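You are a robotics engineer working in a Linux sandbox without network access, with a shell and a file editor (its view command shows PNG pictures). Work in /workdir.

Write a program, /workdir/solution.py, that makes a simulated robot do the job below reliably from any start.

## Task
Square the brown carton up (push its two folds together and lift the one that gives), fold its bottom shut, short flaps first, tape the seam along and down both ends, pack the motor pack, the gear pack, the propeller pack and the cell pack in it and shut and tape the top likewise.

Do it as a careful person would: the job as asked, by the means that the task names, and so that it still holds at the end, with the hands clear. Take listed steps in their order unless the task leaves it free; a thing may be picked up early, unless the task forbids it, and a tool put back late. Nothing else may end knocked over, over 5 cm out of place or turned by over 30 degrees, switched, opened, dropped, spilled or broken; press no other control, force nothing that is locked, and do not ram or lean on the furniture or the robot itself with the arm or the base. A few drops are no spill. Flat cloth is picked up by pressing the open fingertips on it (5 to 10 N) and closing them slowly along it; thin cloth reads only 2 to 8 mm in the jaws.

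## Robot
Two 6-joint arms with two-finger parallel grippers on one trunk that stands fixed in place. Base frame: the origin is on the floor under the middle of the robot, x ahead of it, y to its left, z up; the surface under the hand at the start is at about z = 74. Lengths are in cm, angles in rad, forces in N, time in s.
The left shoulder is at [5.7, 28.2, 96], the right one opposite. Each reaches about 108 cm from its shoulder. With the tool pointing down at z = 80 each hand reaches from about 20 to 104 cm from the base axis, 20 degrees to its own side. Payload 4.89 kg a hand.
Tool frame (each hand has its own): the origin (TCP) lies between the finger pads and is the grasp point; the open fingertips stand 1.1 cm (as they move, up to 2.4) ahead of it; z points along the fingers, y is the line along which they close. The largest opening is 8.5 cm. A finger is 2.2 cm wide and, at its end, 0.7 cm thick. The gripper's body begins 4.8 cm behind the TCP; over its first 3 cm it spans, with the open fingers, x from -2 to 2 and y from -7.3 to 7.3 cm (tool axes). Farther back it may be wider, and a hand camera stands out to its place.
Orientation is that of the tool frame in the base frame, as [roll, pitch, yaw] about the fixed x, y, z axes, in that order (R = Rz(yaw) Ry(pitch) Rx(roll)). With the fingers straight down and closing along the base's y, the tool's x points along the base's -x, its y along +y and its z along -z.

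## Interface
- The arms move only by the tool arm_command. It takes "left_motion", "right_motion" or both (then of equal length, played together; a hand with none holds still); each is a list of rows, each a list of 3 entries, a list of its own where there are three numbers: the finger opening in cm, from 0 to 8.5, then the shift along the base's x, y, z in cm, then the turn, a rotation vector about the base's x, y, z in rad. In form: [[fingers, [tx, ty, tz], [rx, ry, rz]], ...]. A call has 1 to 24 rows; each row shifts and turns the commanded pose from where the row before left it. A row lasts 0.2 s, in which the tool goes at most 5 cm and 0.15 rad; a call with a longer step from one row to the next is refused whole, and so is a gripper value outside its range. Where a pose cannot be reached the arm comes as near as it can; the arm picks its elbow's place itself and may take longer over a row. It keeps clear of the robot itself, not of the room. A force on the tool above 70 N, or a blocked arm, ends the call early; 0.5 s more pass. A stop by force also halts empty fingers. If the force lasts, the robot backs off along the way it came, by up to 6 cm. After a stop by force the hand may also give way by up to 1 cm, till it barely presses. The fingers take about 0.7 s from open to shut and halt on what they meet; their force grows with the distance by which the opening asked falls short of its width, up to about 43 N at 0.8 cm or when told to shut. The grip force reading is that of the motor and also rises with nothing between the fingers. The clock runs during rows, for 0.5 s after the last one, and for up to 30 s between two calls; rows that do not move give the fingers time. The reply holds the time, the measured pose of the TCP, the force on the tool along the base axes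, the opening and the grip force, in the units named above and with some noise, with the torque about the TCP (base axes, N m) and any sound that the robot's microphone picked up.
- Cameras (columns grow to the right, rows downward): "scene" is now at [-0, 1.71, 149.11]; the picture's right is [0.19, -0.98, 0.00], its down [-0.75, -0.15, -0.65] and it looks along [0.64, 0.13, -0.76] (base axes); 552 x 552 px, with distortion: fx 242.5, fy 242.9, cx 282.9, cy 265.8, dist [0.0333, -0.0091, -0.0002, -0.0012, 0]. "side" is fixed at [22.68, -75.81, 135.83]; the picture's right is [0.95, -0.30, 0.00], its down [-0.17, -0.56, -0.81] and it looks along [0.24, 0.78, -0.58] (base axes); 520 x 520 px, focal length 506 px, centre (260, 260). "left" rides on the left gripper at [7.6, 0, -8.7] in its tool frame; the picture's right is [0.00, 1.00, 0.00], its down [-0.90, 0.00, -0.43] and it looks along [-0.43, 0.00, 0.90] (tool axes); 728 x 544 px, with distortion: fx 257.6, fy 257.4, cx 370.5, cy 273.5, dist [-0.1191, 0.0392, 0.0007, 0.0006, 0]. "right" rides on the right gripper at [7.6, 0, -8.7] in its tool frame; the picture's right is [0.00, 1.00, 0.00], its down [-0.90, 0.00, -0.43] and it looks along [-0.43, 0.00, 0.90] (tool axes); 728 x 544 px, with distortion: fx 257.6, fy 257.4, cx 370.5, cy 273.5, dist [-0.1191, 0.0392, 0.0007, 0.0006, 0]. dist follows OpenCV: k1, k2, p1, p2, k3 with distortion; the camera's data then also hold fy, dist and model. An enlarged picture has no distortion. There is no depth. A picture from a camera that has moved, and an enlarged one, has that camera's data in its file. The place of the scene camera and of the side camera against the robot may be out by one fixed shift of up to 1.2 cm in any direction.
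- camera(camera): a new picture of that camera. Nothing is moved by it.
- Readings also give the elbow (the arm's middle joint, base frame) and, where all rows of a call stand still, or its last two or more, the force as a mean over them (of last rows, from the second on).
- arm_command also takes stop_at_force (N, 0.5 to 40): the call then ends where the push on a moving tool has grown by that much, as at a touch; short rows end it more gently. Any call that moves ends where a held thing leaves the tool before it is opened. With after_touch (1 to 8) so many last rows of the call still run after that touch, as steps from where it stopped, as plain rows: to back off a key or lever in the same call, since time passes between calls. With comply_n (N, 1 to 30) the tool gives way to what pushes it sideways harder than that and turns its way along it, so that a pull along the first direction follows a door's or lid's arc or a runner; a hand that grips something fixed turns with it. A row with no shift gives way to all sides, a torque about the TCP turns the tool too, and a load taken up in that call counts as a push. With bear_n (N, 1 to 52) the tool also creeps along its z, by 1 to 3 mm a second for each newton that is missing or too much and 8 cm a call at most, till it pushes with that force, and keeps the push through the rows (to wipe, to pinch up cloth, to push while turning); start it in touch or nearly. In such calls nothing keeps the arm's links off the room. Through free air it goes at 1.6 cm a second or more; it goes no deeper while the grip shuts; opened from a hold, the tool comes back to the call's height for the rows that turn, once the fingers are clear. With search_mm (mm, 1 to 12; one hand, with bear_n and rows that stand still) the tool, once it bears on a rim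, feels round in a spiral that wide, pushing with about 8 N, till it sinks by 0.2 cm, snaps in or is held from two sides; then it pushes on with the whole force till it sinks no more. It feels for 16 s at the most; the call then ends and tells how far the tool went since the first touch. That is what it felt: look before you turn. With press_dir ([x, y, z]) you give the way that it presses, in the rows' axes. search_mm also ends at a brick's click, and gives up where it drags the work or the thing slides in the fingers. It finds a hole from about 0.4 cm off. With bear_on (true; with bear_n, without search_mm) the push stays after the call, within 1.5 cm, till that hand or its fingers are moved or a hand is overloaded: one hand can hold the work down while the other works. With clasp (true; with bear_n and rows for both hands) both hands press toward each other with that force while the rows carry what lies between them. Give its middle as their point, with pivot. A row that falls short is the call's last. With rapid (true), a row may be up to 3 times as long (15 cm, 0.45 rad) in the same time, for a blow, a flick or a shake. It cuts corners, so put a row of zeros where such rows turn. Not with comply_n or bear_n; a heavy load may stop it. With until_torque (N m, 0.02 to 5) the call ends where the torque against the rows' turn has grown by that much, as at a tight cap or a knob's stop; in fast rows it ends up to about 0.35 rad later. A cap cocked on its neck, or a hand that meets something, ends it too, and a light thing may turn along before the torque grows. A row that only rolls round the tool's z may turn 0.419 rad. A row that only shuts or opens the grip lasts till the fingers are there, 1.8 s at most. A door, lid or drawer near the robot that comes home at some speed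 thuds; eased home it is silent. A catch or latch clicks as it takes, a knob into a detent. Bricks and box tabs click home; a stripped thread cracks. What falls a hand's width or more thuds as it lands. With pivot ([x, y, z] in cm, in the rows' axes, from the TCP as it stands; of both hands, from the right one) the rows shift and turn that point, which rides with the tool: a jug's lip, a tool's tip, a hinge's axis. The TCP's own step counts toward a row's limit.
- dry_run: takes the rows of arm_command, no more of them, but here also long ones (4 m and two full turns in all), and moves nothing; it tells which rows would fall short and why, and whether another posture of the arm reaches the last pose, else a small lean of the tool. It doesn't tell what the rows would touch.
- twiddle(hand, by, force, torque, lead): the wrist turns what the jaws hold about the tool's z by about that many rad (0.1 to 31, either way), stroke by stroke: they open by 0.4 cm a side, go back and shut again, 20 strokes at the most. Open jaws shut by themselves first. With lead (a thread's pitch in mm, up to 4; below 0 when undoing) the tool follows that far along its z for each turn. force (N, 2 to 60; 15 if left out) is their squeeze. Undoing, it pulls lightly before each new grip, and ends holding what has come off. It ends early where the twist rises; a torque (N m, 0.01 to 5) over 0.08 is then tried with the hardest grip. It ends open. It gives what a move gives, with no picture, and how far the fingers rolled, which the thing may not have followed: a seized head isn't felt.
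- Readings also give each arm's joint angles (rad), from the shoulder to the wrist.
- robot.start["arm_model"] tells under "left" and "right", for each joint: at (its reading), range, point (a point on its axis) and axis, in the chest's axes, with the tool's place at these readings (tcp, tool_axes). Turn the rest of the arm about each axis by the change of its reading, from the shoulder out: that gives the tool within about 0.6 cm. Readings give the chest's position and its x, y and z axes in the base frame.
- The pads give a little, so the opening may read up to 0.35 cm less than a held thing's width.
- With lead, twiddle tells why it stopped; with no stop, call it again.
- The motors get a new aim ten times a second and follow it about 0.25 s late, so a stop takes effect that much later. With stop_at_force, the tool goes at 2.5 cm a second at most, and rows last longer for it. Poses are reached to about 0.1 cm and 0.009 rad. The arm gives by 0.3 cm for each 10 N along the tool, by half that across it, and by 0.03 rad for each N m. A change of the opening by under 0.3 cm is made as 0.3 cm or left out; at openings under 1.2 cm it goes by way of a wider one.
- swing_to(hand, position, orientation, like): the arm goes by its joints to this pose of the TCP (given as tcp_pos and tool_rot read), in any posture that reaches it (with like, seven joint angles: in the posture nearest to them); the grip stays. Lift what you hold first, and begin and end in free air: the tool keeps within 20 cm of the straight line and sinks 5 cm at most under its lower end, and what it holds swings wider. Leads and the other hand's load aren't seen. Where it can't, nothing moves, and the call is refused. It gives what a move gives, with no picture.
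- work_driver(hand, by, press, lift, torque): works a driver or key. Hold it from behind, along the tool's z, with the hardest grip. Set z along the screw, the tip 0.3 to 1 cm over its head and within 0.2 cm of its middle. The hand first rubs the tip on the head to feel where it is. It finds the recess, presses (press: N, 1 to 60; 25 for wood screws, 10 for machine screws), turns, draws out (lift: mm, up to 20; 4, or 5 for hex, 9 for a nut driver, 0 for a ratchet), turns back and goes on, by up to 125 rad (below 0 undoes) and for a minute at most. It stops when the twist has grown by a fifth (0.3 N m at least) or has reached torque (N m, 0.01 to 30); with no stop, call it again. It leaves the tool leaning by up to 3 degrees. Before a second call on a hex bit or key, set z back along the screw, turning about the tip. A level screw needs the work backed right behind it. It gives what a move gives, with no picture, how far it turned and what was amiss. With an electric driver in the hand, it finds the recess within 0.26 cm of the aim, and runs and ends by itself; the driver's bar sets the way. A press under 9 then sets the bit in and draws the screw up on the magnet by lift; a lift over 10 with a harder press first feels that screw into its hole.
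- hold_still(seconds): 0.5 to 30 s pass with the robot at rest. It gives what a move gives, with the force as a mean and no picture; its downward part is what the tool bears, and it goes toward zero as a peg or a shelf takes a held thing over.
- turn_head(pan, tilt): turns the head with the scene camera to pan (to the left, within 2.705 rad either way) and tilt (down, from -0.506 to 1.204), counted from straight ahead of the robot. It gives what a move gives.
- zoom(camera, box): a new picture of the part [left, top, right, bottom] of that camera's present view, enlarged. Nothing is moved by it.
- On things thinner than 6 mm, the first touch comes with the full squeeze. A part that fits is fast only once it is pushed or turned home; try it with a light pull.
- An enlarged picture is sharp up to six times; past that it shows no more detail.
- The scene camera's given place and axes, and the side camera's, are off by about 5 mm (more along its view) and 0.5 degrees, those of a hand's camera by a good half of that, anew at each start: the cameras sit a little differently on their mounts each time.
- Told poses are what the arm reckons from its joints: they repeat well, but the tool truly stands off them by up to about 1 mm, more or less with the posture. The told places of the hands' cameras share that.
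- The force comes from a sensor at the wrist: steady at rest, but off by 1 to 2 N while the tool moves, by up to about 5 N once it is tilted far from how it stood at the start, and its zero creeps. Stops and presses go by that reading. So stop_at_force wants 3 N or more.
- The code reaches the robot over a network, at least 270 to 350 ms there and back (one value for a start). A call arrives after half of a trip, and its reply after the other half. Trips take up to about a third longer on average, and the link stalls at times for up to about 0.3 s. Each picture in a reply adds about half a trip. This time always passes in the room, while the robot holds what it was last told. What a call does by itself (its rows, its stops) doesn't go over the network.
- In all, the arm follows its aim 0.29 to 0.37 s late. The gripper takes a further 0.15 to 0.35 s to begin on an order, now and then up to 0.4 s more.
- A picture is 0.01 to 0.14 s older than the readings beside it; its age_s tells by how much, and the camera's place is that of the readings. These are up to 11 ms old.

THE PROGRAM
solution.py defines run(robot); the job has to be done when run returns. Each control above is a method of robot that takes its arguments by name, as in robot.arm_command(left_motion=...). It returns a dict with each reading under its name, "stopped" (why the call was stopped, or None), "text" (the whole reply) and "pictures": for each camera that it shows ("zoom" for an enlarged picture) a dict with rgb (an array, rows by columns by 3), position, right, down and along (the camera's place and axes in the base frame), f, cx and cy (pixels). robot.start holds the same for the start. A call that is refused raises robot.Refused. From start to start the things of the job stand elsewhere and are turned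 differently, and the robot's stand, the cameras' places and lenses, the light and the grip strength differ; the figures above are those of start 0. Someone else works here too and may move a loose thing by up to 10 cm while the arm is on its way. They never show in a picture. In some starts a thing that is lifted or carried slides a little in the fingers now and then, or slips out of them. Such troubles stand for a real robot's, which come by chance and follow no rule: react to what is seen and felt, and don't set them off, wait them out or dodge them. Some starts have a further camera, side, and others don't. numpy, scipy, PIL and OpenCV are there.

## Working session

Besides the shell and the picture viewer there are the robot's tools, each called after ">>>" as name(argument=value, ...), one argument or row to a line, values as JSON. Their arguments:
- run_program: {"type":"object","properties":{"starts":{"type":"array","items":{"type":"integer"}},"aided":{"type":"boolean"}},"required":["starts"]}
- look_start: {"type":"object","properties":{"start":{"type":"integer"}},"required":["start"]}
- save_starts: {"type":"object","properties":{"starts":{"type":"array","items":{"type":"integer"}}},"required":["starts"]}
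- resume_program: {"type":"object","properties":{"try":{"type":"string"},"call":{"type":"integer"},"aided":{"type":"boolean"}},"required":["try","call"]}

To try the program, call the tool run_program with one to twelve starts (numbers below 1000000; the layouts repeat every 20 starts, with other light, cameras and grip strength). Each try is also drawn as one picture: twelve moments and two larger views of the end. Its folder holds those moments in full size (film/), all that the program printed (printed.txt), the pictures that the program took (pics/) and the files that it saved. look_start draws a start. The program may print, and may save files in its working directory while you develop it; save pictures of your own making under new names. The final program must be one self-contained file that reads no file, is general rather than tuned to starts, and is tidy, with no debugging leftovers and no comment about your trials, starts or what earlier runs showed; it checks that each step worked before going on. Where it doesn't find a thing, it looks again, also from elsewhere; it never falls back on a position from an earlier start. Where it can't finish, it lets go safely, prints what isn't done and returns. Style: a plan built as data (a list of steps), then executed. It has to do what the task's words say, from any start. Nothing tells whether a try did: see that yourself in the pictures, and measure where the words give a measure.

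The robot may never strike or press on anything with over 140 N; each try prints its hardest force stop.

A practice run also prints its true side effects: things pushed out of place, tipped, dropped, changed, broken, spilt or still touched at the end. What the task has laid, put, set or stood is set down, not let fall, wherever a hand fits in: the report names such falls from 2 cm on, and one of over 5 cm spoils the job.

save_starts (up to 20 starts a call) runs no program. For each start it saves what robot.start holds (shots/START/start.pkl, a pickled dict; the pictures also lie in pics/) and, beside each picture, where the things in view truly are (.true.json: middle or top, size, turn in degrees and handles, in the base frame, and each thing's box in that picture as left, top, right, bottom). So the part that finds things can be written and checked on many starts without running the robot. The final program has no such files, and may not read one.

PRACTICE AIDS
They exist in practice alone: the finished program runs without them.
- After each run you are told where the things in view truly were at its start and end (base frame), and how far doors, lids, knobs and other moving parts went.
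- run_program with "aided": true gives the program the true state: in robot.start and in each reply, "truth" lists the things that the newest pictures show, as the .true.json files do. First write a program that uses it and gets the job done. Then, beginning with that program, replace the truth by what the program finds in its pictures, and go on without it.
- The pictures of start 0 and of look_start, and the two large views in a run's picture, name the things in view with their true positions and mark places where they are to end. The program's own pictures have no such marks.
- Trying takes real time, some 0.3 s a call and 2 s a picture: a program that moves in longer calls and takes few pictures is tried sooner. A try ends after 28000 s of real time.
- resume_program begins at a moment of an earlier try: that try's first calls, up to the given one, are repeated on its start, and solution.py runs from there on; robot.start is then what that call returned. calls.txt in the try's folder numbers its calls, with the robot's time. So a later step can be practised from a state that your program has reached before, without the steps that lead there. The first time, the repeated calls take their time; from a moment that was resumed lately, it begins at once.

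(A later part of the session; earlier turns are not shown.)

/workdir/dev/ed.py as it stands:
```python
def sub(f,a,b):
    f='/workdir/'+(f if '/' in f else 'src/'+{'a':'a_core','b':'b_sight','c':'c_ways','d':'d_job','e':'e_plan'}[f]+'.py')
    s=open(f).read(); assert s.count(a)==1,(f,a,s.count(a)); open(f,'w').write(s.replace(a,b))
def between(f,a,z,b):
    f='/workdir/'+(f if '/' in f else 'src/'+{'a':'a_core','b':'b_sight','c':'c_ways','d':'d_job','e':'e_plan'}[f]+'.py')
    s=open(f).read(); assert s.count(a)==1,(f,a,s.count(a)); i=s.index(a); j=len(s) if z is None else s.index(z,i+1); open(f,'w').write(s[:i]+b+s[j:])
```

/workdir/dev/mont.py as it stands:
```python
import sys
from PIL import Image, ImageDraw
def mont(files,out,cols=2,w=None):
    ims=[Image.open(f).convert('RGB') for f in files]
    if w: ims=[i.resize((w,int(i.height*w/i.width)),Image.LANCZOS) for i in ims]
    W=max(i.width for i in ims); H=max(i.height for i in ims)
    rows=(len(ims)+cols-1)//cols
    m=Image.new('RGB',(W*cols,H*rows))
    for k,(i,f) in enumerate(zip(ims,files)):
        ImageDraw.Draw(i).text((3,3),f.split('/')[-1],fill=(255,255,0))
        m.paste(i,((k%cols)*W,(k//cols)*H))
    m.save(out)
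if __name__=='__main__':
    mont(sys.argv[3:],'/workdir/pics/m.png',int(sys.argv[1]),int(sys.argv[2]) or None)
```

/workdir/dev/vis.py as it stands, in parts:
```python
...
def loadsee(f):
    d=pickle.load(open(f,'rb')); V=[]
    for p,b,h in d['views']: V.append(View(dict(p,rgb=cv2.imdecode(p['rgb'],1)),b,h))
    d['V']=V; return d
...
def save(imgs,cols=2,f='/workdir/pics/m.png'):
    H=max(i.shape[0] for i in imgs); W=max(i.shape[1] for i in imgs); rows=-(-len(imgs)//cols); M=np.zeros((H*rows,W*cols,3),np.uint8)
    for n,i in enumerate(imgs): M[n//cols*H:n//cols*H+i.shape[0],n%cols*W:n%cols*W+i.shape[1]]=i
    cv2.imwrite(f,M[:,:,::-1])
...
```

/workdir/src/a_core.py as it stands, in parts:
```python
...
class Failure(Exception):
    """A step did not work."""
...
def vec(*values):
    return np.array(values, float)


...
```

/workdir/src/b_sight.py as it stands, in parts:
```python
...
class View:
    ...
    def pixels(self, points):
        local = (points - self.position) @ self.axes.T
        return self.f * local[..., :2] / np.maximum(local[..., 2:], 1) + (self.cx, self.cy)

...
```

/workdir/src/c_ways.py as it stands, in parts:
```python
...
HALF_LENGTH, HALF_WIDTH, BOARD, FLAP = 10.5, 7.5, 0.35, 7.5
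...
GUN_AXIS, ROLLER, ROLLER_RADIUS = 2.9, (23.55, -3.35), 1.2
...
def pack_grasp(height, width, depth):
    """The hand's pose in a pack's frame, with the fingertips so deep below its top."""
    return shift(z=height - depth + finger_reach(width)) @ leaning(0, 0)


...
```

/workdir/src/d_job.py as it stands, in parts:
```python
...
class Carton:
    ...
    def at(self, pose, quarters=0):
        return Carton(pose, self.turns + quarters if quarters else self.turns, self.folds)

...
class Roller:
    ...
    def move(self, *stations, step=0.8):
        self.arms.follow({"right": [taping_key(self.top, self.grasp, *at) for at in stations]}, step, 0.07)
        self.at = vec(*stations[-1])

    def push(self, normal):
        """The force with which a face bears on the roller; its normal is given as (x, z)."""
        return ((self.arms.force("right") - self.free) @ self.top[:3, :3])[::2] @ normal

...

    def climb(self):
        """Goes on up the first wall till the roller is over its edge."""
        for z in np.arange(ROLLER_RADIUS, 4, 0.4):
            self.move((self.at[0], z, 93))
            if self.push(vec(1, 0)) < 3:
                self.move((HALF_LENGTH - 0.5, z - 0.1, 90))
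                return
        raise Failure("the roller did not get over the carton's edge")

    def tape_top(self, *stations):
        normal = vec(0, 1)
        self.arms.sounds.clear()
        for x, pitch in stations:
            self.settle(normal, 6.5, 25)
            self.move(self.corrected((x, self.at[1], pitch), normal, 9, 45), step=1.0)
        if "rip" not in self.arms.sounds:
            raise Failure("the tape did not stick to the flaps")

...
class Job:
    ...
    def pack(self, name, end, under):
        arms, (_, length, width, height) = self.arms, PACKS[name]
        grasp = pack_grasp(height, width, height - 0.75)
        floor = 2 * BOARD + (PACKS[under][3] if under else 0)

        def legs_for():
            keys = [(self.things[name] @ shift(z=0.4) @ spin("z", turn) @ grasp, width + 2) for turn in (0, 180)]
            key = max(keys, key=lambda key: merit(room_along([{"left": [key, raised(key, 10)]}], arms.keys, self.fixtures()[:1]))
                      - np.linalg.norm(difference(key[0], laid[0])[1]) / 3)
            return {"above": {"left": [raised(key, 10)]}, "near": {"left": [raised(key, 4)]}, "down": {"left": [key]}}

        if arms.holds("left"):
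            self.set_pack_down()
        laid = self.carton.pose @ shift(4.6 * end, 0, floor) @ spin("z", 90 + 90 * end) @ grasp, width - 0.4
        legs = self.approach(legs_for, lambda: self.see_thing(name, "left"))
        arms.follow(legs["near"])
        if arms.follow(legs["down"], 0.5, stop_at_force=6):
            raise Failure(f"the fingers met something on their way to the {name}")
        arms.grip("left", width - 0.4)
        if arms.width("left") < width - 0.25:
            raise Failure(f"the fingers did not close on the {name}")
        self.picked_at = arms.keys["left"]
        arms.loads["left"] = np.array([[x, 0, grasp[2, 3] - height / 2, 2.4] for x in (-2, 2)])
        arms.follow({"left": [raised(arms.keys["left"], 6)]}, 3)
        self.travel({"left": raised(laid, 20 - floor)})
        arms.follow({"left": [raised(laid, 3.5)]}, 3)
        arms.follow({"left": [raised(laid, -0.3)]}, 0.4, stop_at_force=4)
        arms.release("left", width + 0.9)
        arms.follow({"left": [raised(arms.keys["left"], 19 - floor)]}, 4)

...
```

```bash
cd /workdir && cut -c1-150 runs/059_start10/printed.txt | head -24; ls runs/059_start10/pics; python3 dev/mont.py 3 480 runs/059_start10/pics/*zoom*.png runs/059_start10/pics/*left.png runs/059_start10/pics/*right.png
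```

```text
#26 tape the top @258 607s
  259 614s travel:414 r24 l[1.4 -0.6 12.3] R[0.8 1.4 -3.6]w2.21
  260 616s travel:414 r4 l[-0.9 -3.0 11.8] R[0.9 1.0 -3.8]w2.21
  261 grasp slide -0.0 turn 0.6 fit 0.66 err [-0.0 0.1 -0.2]
  262 619s move:1055 r5 l[-0.2 -1.9 12.3] R[0.7 1.9 -3.5]w2.21 [13.07 -5.8  95.  ]
  263 620s press:376 r1 L[-0.2 -2.0 12.0]w7.13 r[0.6 1.0 -3.5]
  264 621s press:376 r1 L[-0.1 -2.2 13.6]w7.13 r[0.8 1.1 -3.1]
  265 622s move:1055 r2 l[0.1 -2.1 13.5] R[1.7 2.2 -3.2]w2.21 [12.18 -5.8  95.  ]
  266 623s move:1055 r1 l[0.2 -2.4 13.7] R[2.1 1.5 -4.2]w2.21 [11.83 -5.8  95.  ]
  267 624s move:1055 r1 l[-0.1 -2.2 13.2] R[4.3 2.0 -3.8]w2.21 [11.48 -5.8  95.  ]
  268 626s move:1055 r1 l[-0.1 -2.4 13.5] R[4.4 1.9 -4.7]w2.21 [11.2 -5.8 95. ]
  269 627s move:1055 r3 l[-0.4 -2.6 13.3] R[4.0 1.6 -4.4]w2.21 [11.1  -4.07 95.  ]
  270 629s move:1055 r3 l[-0.5 -2.3 13.7] R[5.4 1.9 -4.1]w2.21 [10.99 -2.33 95.  ] heard: rip
  271 630s move:1055 r3 l[-0.1 -2.5 13.4] R[5.4 2.0 -4.5]w2.21 [10.93 -0.6  95.  ] heard: rip
  272 632s move:1055 r3 l[0.4 -2.8 13.0] R[2.4 1.5 -3.1]w2.21 [10.93  1.2  93.  ] heard: rip
  273 633s move:1055 r3 l[0.3 -2.4 13.2] R[7.3 2.2 1.5]w2.23 [10.   1.1 90. ]
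  274 634s press:376 r1 L[-0.9 -0.3 12.1]w7.13 r[7.3 2.4 1.0]
  275 635s press:376 r1 L[0.2 -0.5 10.2]w7.13 r[7.5 2.1 1.0]
  277 snap F[ 0.11 -7.54  4.7 ] B[-0.52  7.79  4.7 ] R[-10.91   0.13   4.7 ] dyaw -0.2 bbf=90 btf=90 bw=92 fbf=90 ftf=90 lbf=90 ltf=90 rtf=90 rw=88
   gun centre [0.3 0.2 -0.2]
  279 grasp slide 0.4 turn 1.5 fit 0.53 err [-0.1 0.2 -0.0]
  280 639s move:1055 r1 l[-0.7 -0.6 10.0] R[6.7 2.4 1.5]w2.23 [10.  1. 90.]
  281 640s move:1055 r1 l[-0.7 -0.6 9.9] R[7.2 2.5 0.5]w2.23 [10.    0.93 90.  ]
  282 642s move:1055 r2 l[0.1 -0.4 10.4] R[7.8 2.3 1.8]w2.33 [ 9.2   0.81 89.  ]
304_right.json
304_right.png
320_scene.json
320_scene.png
321_zoom.json
321_zoom.png
322_left.json
322_left.png
323_right.json
323_right.png
331_zoom.json
331_zoom.png
332_left.json
332_left.png
333_right.json
333_right.png
```

View /workdir/pics/m.png

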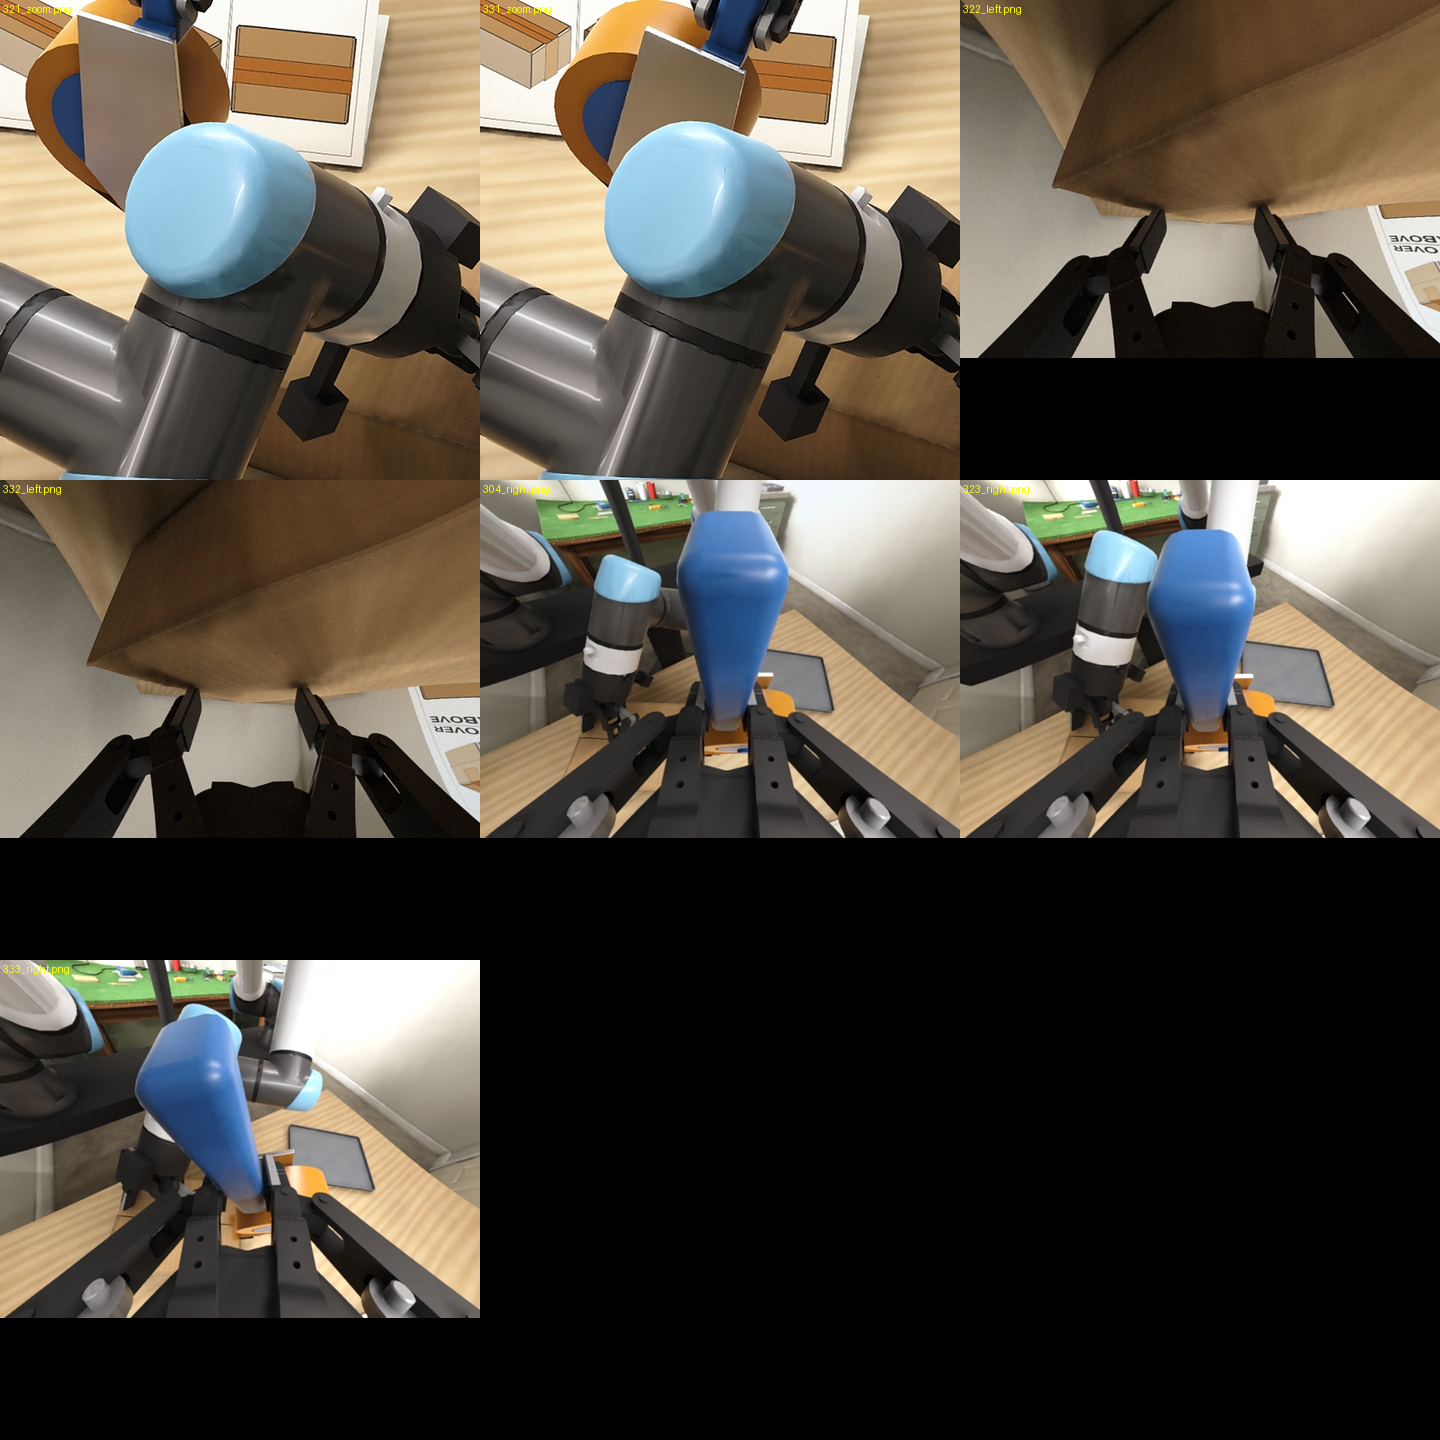

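```bash
cd /workdir && for s in 12 15 16 18; do echo start $s; awk '/^#26/{f=1} /^#27/{f=0} f' runs/058_start$s/printed.txt | grep move | sed 's/.*R\[/R[/; s/heard://' | tr -s ' ' | head -22 | paste - - | cut -c1-130; done
```

```text
start 12
R[4.8 1.0 -3.7]w2.19 [11.23 -5.8 95. ] rip	R[4.6 1.0 -5.1]w2.19 [11.06 -4.07 95. ] rip, snap, rip
R[4.6 0.7 -5.0]w2.19 [11. -2.33 95. ] rip	R[4.7 0.4 -5.2]w2.19 [10.95 -0.6 95. ] rip
R[0.7 0.6 0.3]w2.19 [10. 1.1 90. ] rip	R[1.1 0.9 4.3]w2.19 [ 7.6 0.98 87. ] rip
R[0.8 0.7 3.9]w2.19 [ 6. 0.97 86. ] rip	R[1.5 0.6 4.7]w2.19 [ 4. 0.86 79. ] rip
R[1.0 -0.2 4.3]w2.19 [ 2. 0.85 73. ] rip	R[1.2 -0.2 4.0]w2.19 [-1. 0.84 70. ] rip
R[1.7 0.1 4.2]w2.19 [-4. 0.82 67. ] rip	R[1.1 -0.1 2.2]w2.19 [-7. 0.8 57. ] rip
R[1.1 0.0 1.4]w2.19 [-9.8 0.74 47. ] rip	R[-5.9 -1.2 -2.5]w2.19 [-12.18 -1.2 35. ] rip
R[-5.8 -0.3 -1.5]w2.19 [-12.18 -2.73 35. ] rip	R[-5.3 -0.4 -1.9]w2.19 [-12.18 -4.27 35. ] rip
R[-5.7 -0.2 -1.9]w2.19 [-12.16 -5.8 35. ] snap, rip	R[0.1 0.2 -4.6]w2.19 [-16.16 4. 55. ] snap
start 15
R[6.6 1.3 -1.6]w2.18 [11.13 -5.8 95. ] rip	R[7.6 0.9 -3.3]w2.22 [10.71 -4.07 95. ] rip, snap, rip
R[8.0 1.5 -2.4]w2.22 [10.67 -2.33 95. ] rip	R[8.1 1.4 -3.0]w2.22 [10.63 -0.6 95. ] rip
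R[2.4 0.9 -1.3]w2.18 [10.63 1.2 93. ] rip	R[3.2 0.6 6.0]w2.18 [ 7.6 1.08 87. ] rip
R[3.2 1.3 6.7]w2.18 [ 6. 1.05 86. ] rip	R[3.3 1.2 6.3]w2.18 [ 4. 0.97 79. ] rip
R[2.9 1.6 7.8]w2.18 [ 2. 0.94 73. ] rip	R[2.9 1.4 6.2]w2.18 [-1. 0.96 70. ] rip
R[3.2 1.2 7.1]w2.18 [-4. 0.93 67. ] rip	R[2.5 1.7 5.2]w2.18 [-7. 0.93 57. ] rip
R[2.7 0.7 4.6]w2.18 [-9.8 0.88 47. ] rip	R[-4.5 1.7 1.4]w2.18 [-12.18 -1.2 35. ] rip
R[-3.6 2.0 1.3]w2.18 [-12.19 -2.73 35. ] rip	R[-3.4 1.2 1.5]w2.18 [-12.17 -4.27 35. ] rip
R[-4.2 1.1 1.2]w2.18 [-12.14 -5.8 35. ] snap, rip	R[1.7 1.5 -1.8]w2.18 [-16.14 4. 55. ] snap
start 16
R[3.6 -0.6 -3.2]w2.20 [11.17 -5.8 95. ] rip	R[3.7 -0.2 -4.2]w2.20 [10.97 -4.07 95. ] rip, snap, rip
R[3.9 -0.4 -4.0]w2.20 [10.92 -2.33 95. ] rip	R[4.4 -0.9 -4.0]w2.23 [10.87 -0.6 95. ] rip
R[-0.6 -0.4 -3.2]w2.20 [10.87 1.2 93. ] rip	R[0.8 0.0 6.6]w2.20 [ 7.6 1.04 87. ] rip
R[1.1 -0.5 5.5]w2.20 [ 6. 1.05 86. ] rip	R[1.0 0.1 5.9]w2.20 [ 4. 0.92 79. ] rip
R[0.8 -0.4 5.6]w2.20 [ 2. 0.91 73. ] rip	R[0.4 0.3 6.6]w2.20 [-1. 0.9 70. ] rip
R[0.7 -1.1 4.6]w2.20 [-4. 0.91 67. ] rip	R[0.5 -0.7 4.2]w2.20 [-7. 0.88 57. ] rip
R[0.7 -0.8 3.7]w2.20 [-9.8 0.84 47. ] rip	R[-6.0 -1.6 -0.7]w2.20 [-11.95 -1.2 35. ] rip
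R[-4.6 -1.0 -0.7]w2.20 [-11.96 -2.73 35. ] rip	R[-4.9 -1.5 -0.3]w2.20 [-11.91 -4.27 35. ] rip
R[-5.1 -1.2 -0.8]w2.20 [-11.88 -5.8 35. ] snap, rip	R[-0.2 -0.9 -3.1]w2.20 [-15.88 4. 55. ] snap
start 18
R[3.6 2.1 -4.8]w2.21 [11.22 -5.8 95. ] rip	R[3.9 2.2 -5.9]w2.21 [11.07 -4.07 95. ] rip, snap, rip
R[3.4 1.7 -5.2]w2.21 [11.04 -2.33 95. ] rip	R[4.3 2.4 -5.8]w2.21 [10.98 -0.6 95. ] rip
R[-0.4 1.7 0.9]w2.21 [10. 1.1 90. ] rip	R[1.5 1.7 4.2]w2.21 [ 7.6 0.97 87. ] rip
R[0.0 2.1 3.2]w2.21 [ 6. 0.97 86. ] rip	R[-0.1 2.2 3.5]w2.21 [ 4. 0.99 79. ] rip
R[0.5 1.7 4.1]w2.21 [ 2. 0.97 73. ] rip	R[0.4 1.8 2.8]w2.21 [-1. 0.97 70. ] rip
R[0.3 1.5 2.0]w2.21 [-4. 0.93 67. ] rip	R[-0.2 2.1 3.5]w2.21 [-7. 0.88 57. ] rip
R[-0.0 2.1 1.5]w2.21 [-9.8 0.86 47. ] rip	R[-5.4 1.4 -3.0]w2.21 [-12.18 -1.2 35. ] rip
R[-6.0 2.2 -2.0]w2.21 [-12.02 -2.73 35. ] rip	R[-6.5 1.6 -2.1]w2.21 [-11.98 -4.27 35. ] rip
R[-5.9 1.8 -1.3]w2.21 [-11.96 -5.8 35. ] snap, rip	R[-0.7 1.8 -4.3]w2.21 [-15.96 4. 55. ] snap
```

```bash
cd /workdir && p(){ awk -v a="$2" -v n="$3" 'index($0,a){f=1} f&&n-->0' runs/058_start$1/printed.txt | cut -c1-150; echo; }; p 15 "#17" 14;  p 7 "#19" 7; p 13 "#18" 12; p 14 "#12" 14; p 0 "@375" 6; p 7 "@396" 10
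```

```text
#17 find the packs @172 407s
  174 carton 3,2 moved [-0.2 -0.0 -0.5] fit 0.66 err [-0.2 0.0 0.6] bbf=90 bw=92 fbf=90 lbf=90 lw=88 rbf=90 rw=88
  177 find_packs motor pack [59.1 2.8 169.9] fit 0.28 err [0.0 -0.0 1.1]
  177 find_packs gear pack [60.6 11.6 168.8] fit 0.41 err [0.1 0.0 2.2]
  177 find_packs propeller pack [47.3 4.7 -9.5] fit 0.52 err [-0.1 -0.0 0.5]
  177 find_packs cell pack [48.8 13.6 170.4] fit 0.21 err [0.1 0.0 0.6]
#18 pack the motor pack @177 419s
  179 see_thing motor pack [59.1 2.8 170.4] fit 0.36 err [0.0 -0.0 0.6]
  186 445s pack:motor pack r10 L[0.2 0.3 0.6]w4.72 r[-0.2 1.3 2.0] STOP row 10 (left hand): the force on the tool changed
#19 pack the gear pack @188 449s
  191 see_thing gear pack [60.6 11.6 170.2] fit 0.44 err [0.1 0.0 0.8]
  193 462s pack:gear pack r8 L[0.4 0.6 1.0]w7.29 r[0.1 1.1 1.9] STOP row 8 (left hand): the force on the tool changed 
  194 snap F[ 0.48 -7.73  4.7 ] B[-0.06  7.7   4.7 ] R[-10.46   0.02   4.7 ] dyaw -0.6 bbf=90 bw=92 fbf=90 lbf=90 rbf=90 rw=88
Could not pack the gear pack: the fingers met something on their way to the gear pack.

#19 pack the gear pack @267 596s
  270 see_thing gear pack [42.9 13.5 124.6] fit 0.42 err [-0.2 0.0 1.4]
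  272 611s pack:gear pack r8 L[-0.8 0.2 1.1]w7.28 r[-0.9 0.4 0.5] STOP row 7 (left hand): the force on the tool changed 
  273 snap F[ 0.21 -8.    4.7 ] B[-0.93  7.35  4.7 ] L[10.27  0.05  4.7 ] R[-11.   -0.7   4.7] dyaw 1.8 bbf=90 bw=92 fbf=90 lw=88 rbf=90 rw=88
Could not pack the gear pack: the fingers met something on their way to the gear pack.
#19 pack the gear pack @275 616s
  277 see_thing gear pack [47.3 13.3 129.6] fit -0.01 err [-0.2 -1.6 -2.6]

#18 pack the motor pack @184 430s
  186 see_thing motor pack [36.5 12.6 -152.9] fit 0.55 err [0.0 0.0 -0.1]
  190 444s pack:motor pack r2 L[-0.8 -0.2 -0.4]w4.41 r[1.9 0.4 3.4] STOP row 2 (left hand): the held thing left the tool; 
  191 snap F[ 0.26 -7.84  4.7 ] B[-0.43  7.5   4.7 ] R[-10.76  -0.32   4.7 ] dyaw 0.8 bbf=90 bw=92 fbf=90 rbf=90 rw=88
Could not pack the motor pack: what the left hand held has slipped out.
#18 pack the motor pack @193 448s
  195 see_thing motor pack [36.6 12.5 -152.9] fit 0.55 err [0.1 -0.0 -0.1]
  202 470s pack:motor pack r10 L[0.1 -1.0 0.6]w4.77 r[1.9 1.2 3.4] STOP row 10 (left hand): the force on the tool changed
#19 pack the gear pack @204 474s
  208 see_thing gear pack [40.7 4.8 27.3] fit 0.53 err [-0.2 -0.2 -0.3]
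  215 511s pack:gear pack r10 L[-0.7 -0.3 0.5]w5.13 r[2.5 0.9 2.9] STOP row 10 (left hand): the force on the tool changed
#20 pack the propeller pack @217 514s

#12 check the bottom's tape @129 280s
  132 carton 1,2 moved [-0.1 0.3 0.5] fit 0.41 err [-0.0 -0.1 -0.1] bbf=90 bw=92 fbf=90 lbf=90 lw=88 rbf=90 rw=88
  133 snap F[ 0.13  8.13 12.1 ] B[-0.28 -7.25 12.1 ] L[10.6   0.58 12.1 ] R[-10.75   0.31  12.1 ] dyaw 0.6 bbf=90 bw=92 fbf=90 lbf=90 lw=88 rbf=90 rw=
Could not check the bottom's tape: the tape is missing on the left seam.
#8 see where the bottom's seam lies @136 295s
  138 carton 1,2 moved [-0.1 0.3 0.5] fit 0.40 err [-0.1 -0.1 -0.1] bbf=90 bw=92 fbf=90 lbf=90 lw=88 rbf=90 rw=88
  139 snap F[ 0.32  7.82 12.1 ] B[-0.22 -7.56 12.1 ] L[10.72  0.18 12.1 ] R[-10.62   0.08  12.1 ] dyaw 0.1 bbf=90 bw=92 fbf=90 lbf=90 lw=88 rbf=90 rw=
#9 take the tape gun for the bottom @139 295s
  search legs_for [ 21.  -0. -16.] room -1.2 at 13
  141 see_thing tape gun [41.5 -62.9 -2.1] fit 0.46 err [0.5 0.2 0.1]
  search legs_for [ 21.  -0. -16.] room -1.2 at 13
  145 grasp slide 0.7 turn -0.0 fit 0.84 err [-0.2 0.1 0.0]
#10 tape the bottom @147 316s
  156 grasp slide -0.4 turn -5.7 fit 0.83 err [0.1 0.0 0.0]

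#27 put the tape gun back after the top @375 842s
  376 846s travel:414 r10 l[-2.5 -1.6 -0.1] R[1.6 -2.4 0.1]w0.00 STOP row 10 (right hand): the held thing left the tool
  377 snap F[ 0.18 -7.78  4.7 ] B[-0.3   7.55  4.7 ] L[10.56 -0.2   4.7 ] R[-10.77  -0.07   4.7 ] dyaw -0.2 bbf=90 btf=90 bw=92 ftf=90 ltf=90 lw=88 rb
Could not put the tape gun back after the top: what the right hand held has slipped out.
#27 put the tape gun back after the top @379 851s
  380 see_thing tape gun [36.4 -49.6 -27.1] fit 0.19 err [-14.7 -2.9 1.1]

#27 put the tape gun back after the top @396 877s
  398 grasp slide 0.1 turn 1.2 fit 0.69 err [0.1 -0.0 0.2]
  399 885s lay_gun_down:1464 r19 l[-0.5 -0.3 0.2] R[-0.6 0.3 0.9]w0.00 STOP row 10 (right hand): the held thing left the tool
  400 snap F[ 0.48 -7.56  4.7 ] B[-0.49  7.71  4.7 ] L[10.65  0.39  4.7 ] R[-10.65  -0.24   4.7 ] dyaw 1.5 bbf=90 btf=90 bw=92 ftf=90 ltf=90 lw=88 rbf
Could not put the tape gun back after the top: what the right hand held has slipped out.
#27 put the tape gun back after the top @402 890s
  403 see_thing tape gun [39.5 -64.0 1.6] fit 0.03 err [-9.1 -4.9 12.4]
  406 from_above tape gun [30.4 -69.2 13.0] fit 0.36 err [0.1 0.0 1.0]
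  search legs_for [ 22.  -1. -25.] room -1.8 at 13
  408 see_thing tape gun [30.1 -69.3 13.8] fit 0.42 err [0.5 0.0 0.2]
```

```bash
cd /workdir && cat > /tmp/p1.py <<'EOF'
exec(open('/workdir/dev/ed.py').read())
between('d','    def climb(self):','    def tape_top','''    def climb(self):
        """Goes on up the first wall and over its edge; higher if the roller catches there."""
        for z in np.arange(ROLLER_RADIUS + 0.5, 4, 0.5):
            self.move((self.at[0], z, 93), (HALF_LENGTH - 0.5, z, 90))
            if self.push(vec(1, 0)) < 2.5:
                return
        raise Failure("the roller did not get over the carton's edge")

''')
sub('d','grasp = pack_grasp(height, width, height - 0.75)','grasp = pack_grasp(height, width, height - 1)')
EOF
python3 /tmp/p1.py; python3 - <<'EOF'
exec(open('/workdir/dev/vis.py').read())
ims=[]
for run,ns in (('054_start9',(345,349,352,354)),('058_start0',(380,383,387)),('058_start7',(403,406,408))):
    for f in sorted(glob.glob(f'/workdir/runs/{run}/see*.pkl')):
        if int(f[-7:-4]) in ns:
            d=loadsee(f); t=d['T'].get('blue tape gun'); v=d['V'][0]
            print(f[-24:],d['who'],t)
            if t:
                u,w=v.pixels(np.array(t['centre'],float)).astype(int); k=int(v.f*19/np.linalg.norm(v.position-t['centre'])); 
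                img=cv2.getRectSubPix((v.rgb*255).astype(np.uint8),(2*k,2*k),(float(u),float(w))); ims.append(cv2.resize(img,(400,400),interpolation=cv2.INTER_CUBIC))
save(ims,4)
EOF
```

```text
ns/054_start9/see349.pkl from_above tape gun None
ns/054_start9/see352.pkl see_thing tape gun None
ns/054_start9/see354.pkl from_above tape gun None
ns/058_start0/see380.pkl see_thing tape gun {'name': 'blue tape gun', 'centre': [31.2, -48.1, 76.9], 'size': [30.7, 12.5, 5.8], 'yaw': -26.0, 'tilt': 0, 'foot_top_z': [74.0, 79.8], 'handles': [[22.0, -45.6, 76.9]], 'n': 378}
ns/058_start0/see387.pkl see_thing tape gun {'name': 'blue tape gun', 'centre': [31.2, -48.1, 76.9], 'size': [30.7, 12.5, 5.8], 'yaw': -26.0, 'tilt': 0, 'foot_top_z': [74.0, 79.8], 'handles': [[22.0, -45.6, 76.9]], 'n': 387}
ns/058_start7/see403.pkl see_thing tape gun {'name': 'blue tape gun', 'centre': [39.3, -65.2, 76.9], 'size': [30.7, 12.5, 5.8], 'yaw': 14.0, 'tilt': 0, 'foot_top_z': [74.0, 79.8], 'handles': [[30.7, -69.2, 76.9]], 'n': 403}
ns/058_start7/see406.pkl from_above tape gun {'name': 'blue tape gun', 'centre': [39.3, -65.2, 76.9], 'size': [30.7, 12.5, 5.8], 'yaw': 14.0, 'tilt': 0, 'foot_top_z': [74.0, 79.8], 'handles': [[30.7, -69.2, 76.9]], 'n': 406}
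ns/058_start7/see408.pkl see_thing tape gun {'name': 'blue tape gun', 'centre': [39.3, -65.2, 76.9], 'size': [30.7, 12.5, 5.8], 'yaw': 14.0, 'tilt': 0, 'foot_top_z': [74.0, 79.8], 'handles': [[30.7, -69.2, 76.9]], 'n': 408}
```

View /workdir/pics/m.png

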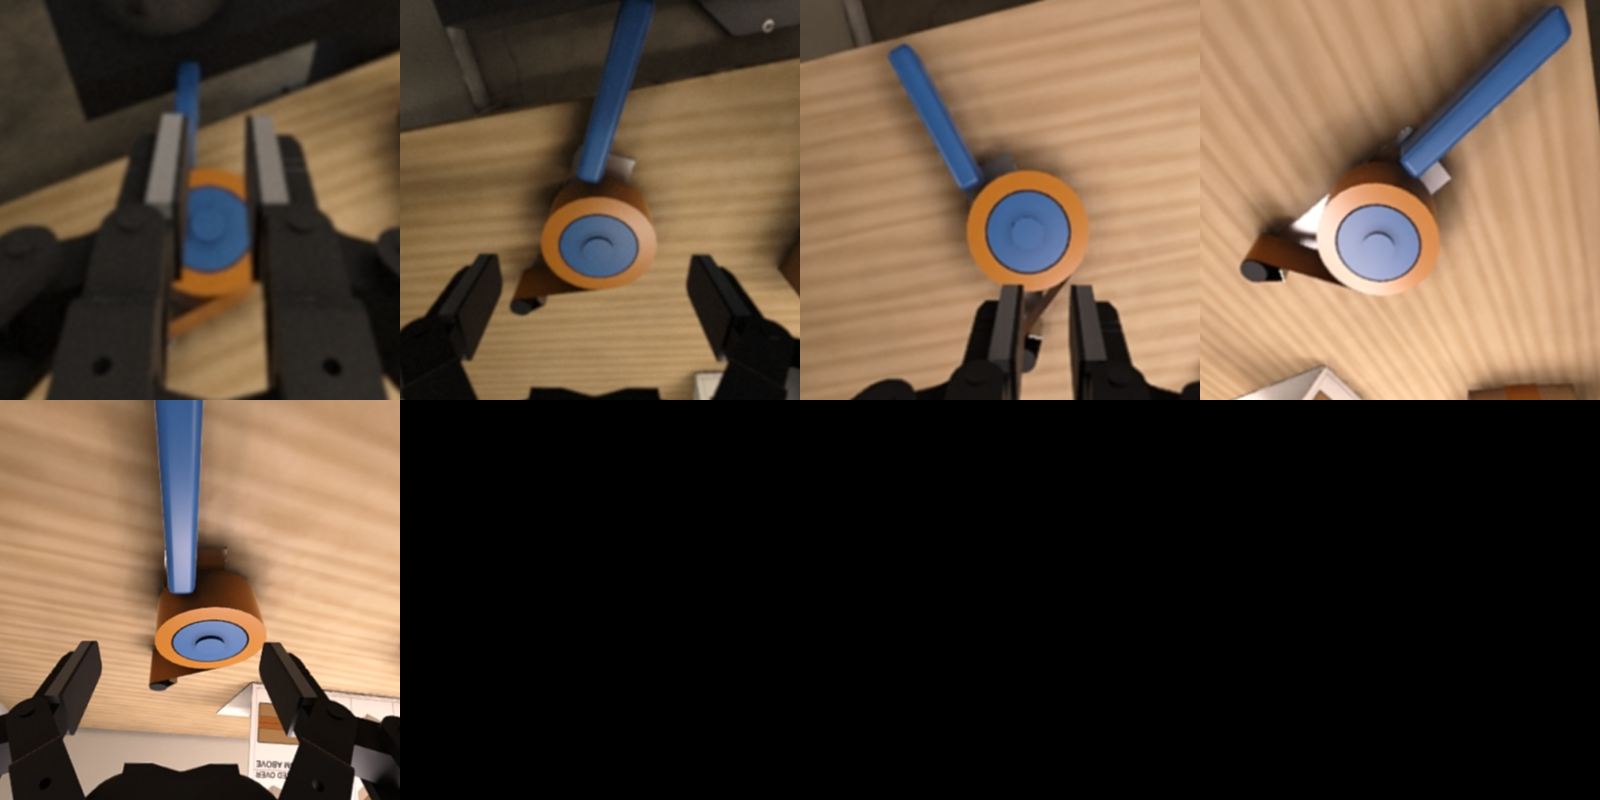

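```bash
cd /workdir; ls; wc -l src/*; ls dev | head -100; ls runs | tail -20
```

```text
dev
pics
runs
shots
solution.py
src
start0
  416 src/a_core.py
  346 src/b_sight.py
  227 src/c_ways.py
  614 src/d_job.py
   63 src/e_plan.py
 1666 total
build.py
cam.py
dryS.pkl
e1.py
e10.py
e11.py
e12.py
e13.py
e14.py
e15.py
e16.py
e17.py
e18.py
e19.py
e2.py
e20.py
e21.py
e22.py
e23.py
e24.py
e25.py
e26.py
e27.py
e28.py
e29.py
e3.py
e4.py
e5.py
e6.py
e7.py
e8.py
e9.py
ed.py
edge0.pkl
edge1.pkl
edge10.pkl
edge11.pkl
edge12.pkl
edge13.pkl
edge14.pkl
edge15.pkl
edge16.pkl
edge17.pkl
edge18.pkl
edge19.pkl
edge2.pkl
edge3.pkl
edge4.pkl
edge5.pkl
edge6.pkl
edge8.pkl
edge9.pkl
f0.py
f1.py
f2.py
f3.py
f4.py
f5.py
f6.py
g1.py
g2.py
g3.py
g4.py
g5.py
g6.py
g7.py
g8.py
h1.py
h2.py
h3.py
i1.py
i2.py
i3.py
i4.py
i5.py
ik.py
kin.py
last.sh
lay0.pkl
lay1.pkl
lay10.pkl
lay11.pkl
lay12.pkl
lay13.pkl
lay14.pkl
lay15.pkl
lay16.pkl
lay17.pkl
lay18.pkl
lay19.pkl
lay2.pkl
lay3.pkl
lay4.pkl
lay5.pkl
lay6.pkl
lay7.pkl
lay8.pkl
lay9.pkl
lib0.py
model.py
054_start5
054_start6
054_start7
054_start9
055_start17
056_start5
057_start1
058_start0
058_start10
058_start11
058_start12
058_start13
058_start14
058_start15
058_start16
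058_start17
058_start18
058_start19
058_start7
059_start10
```

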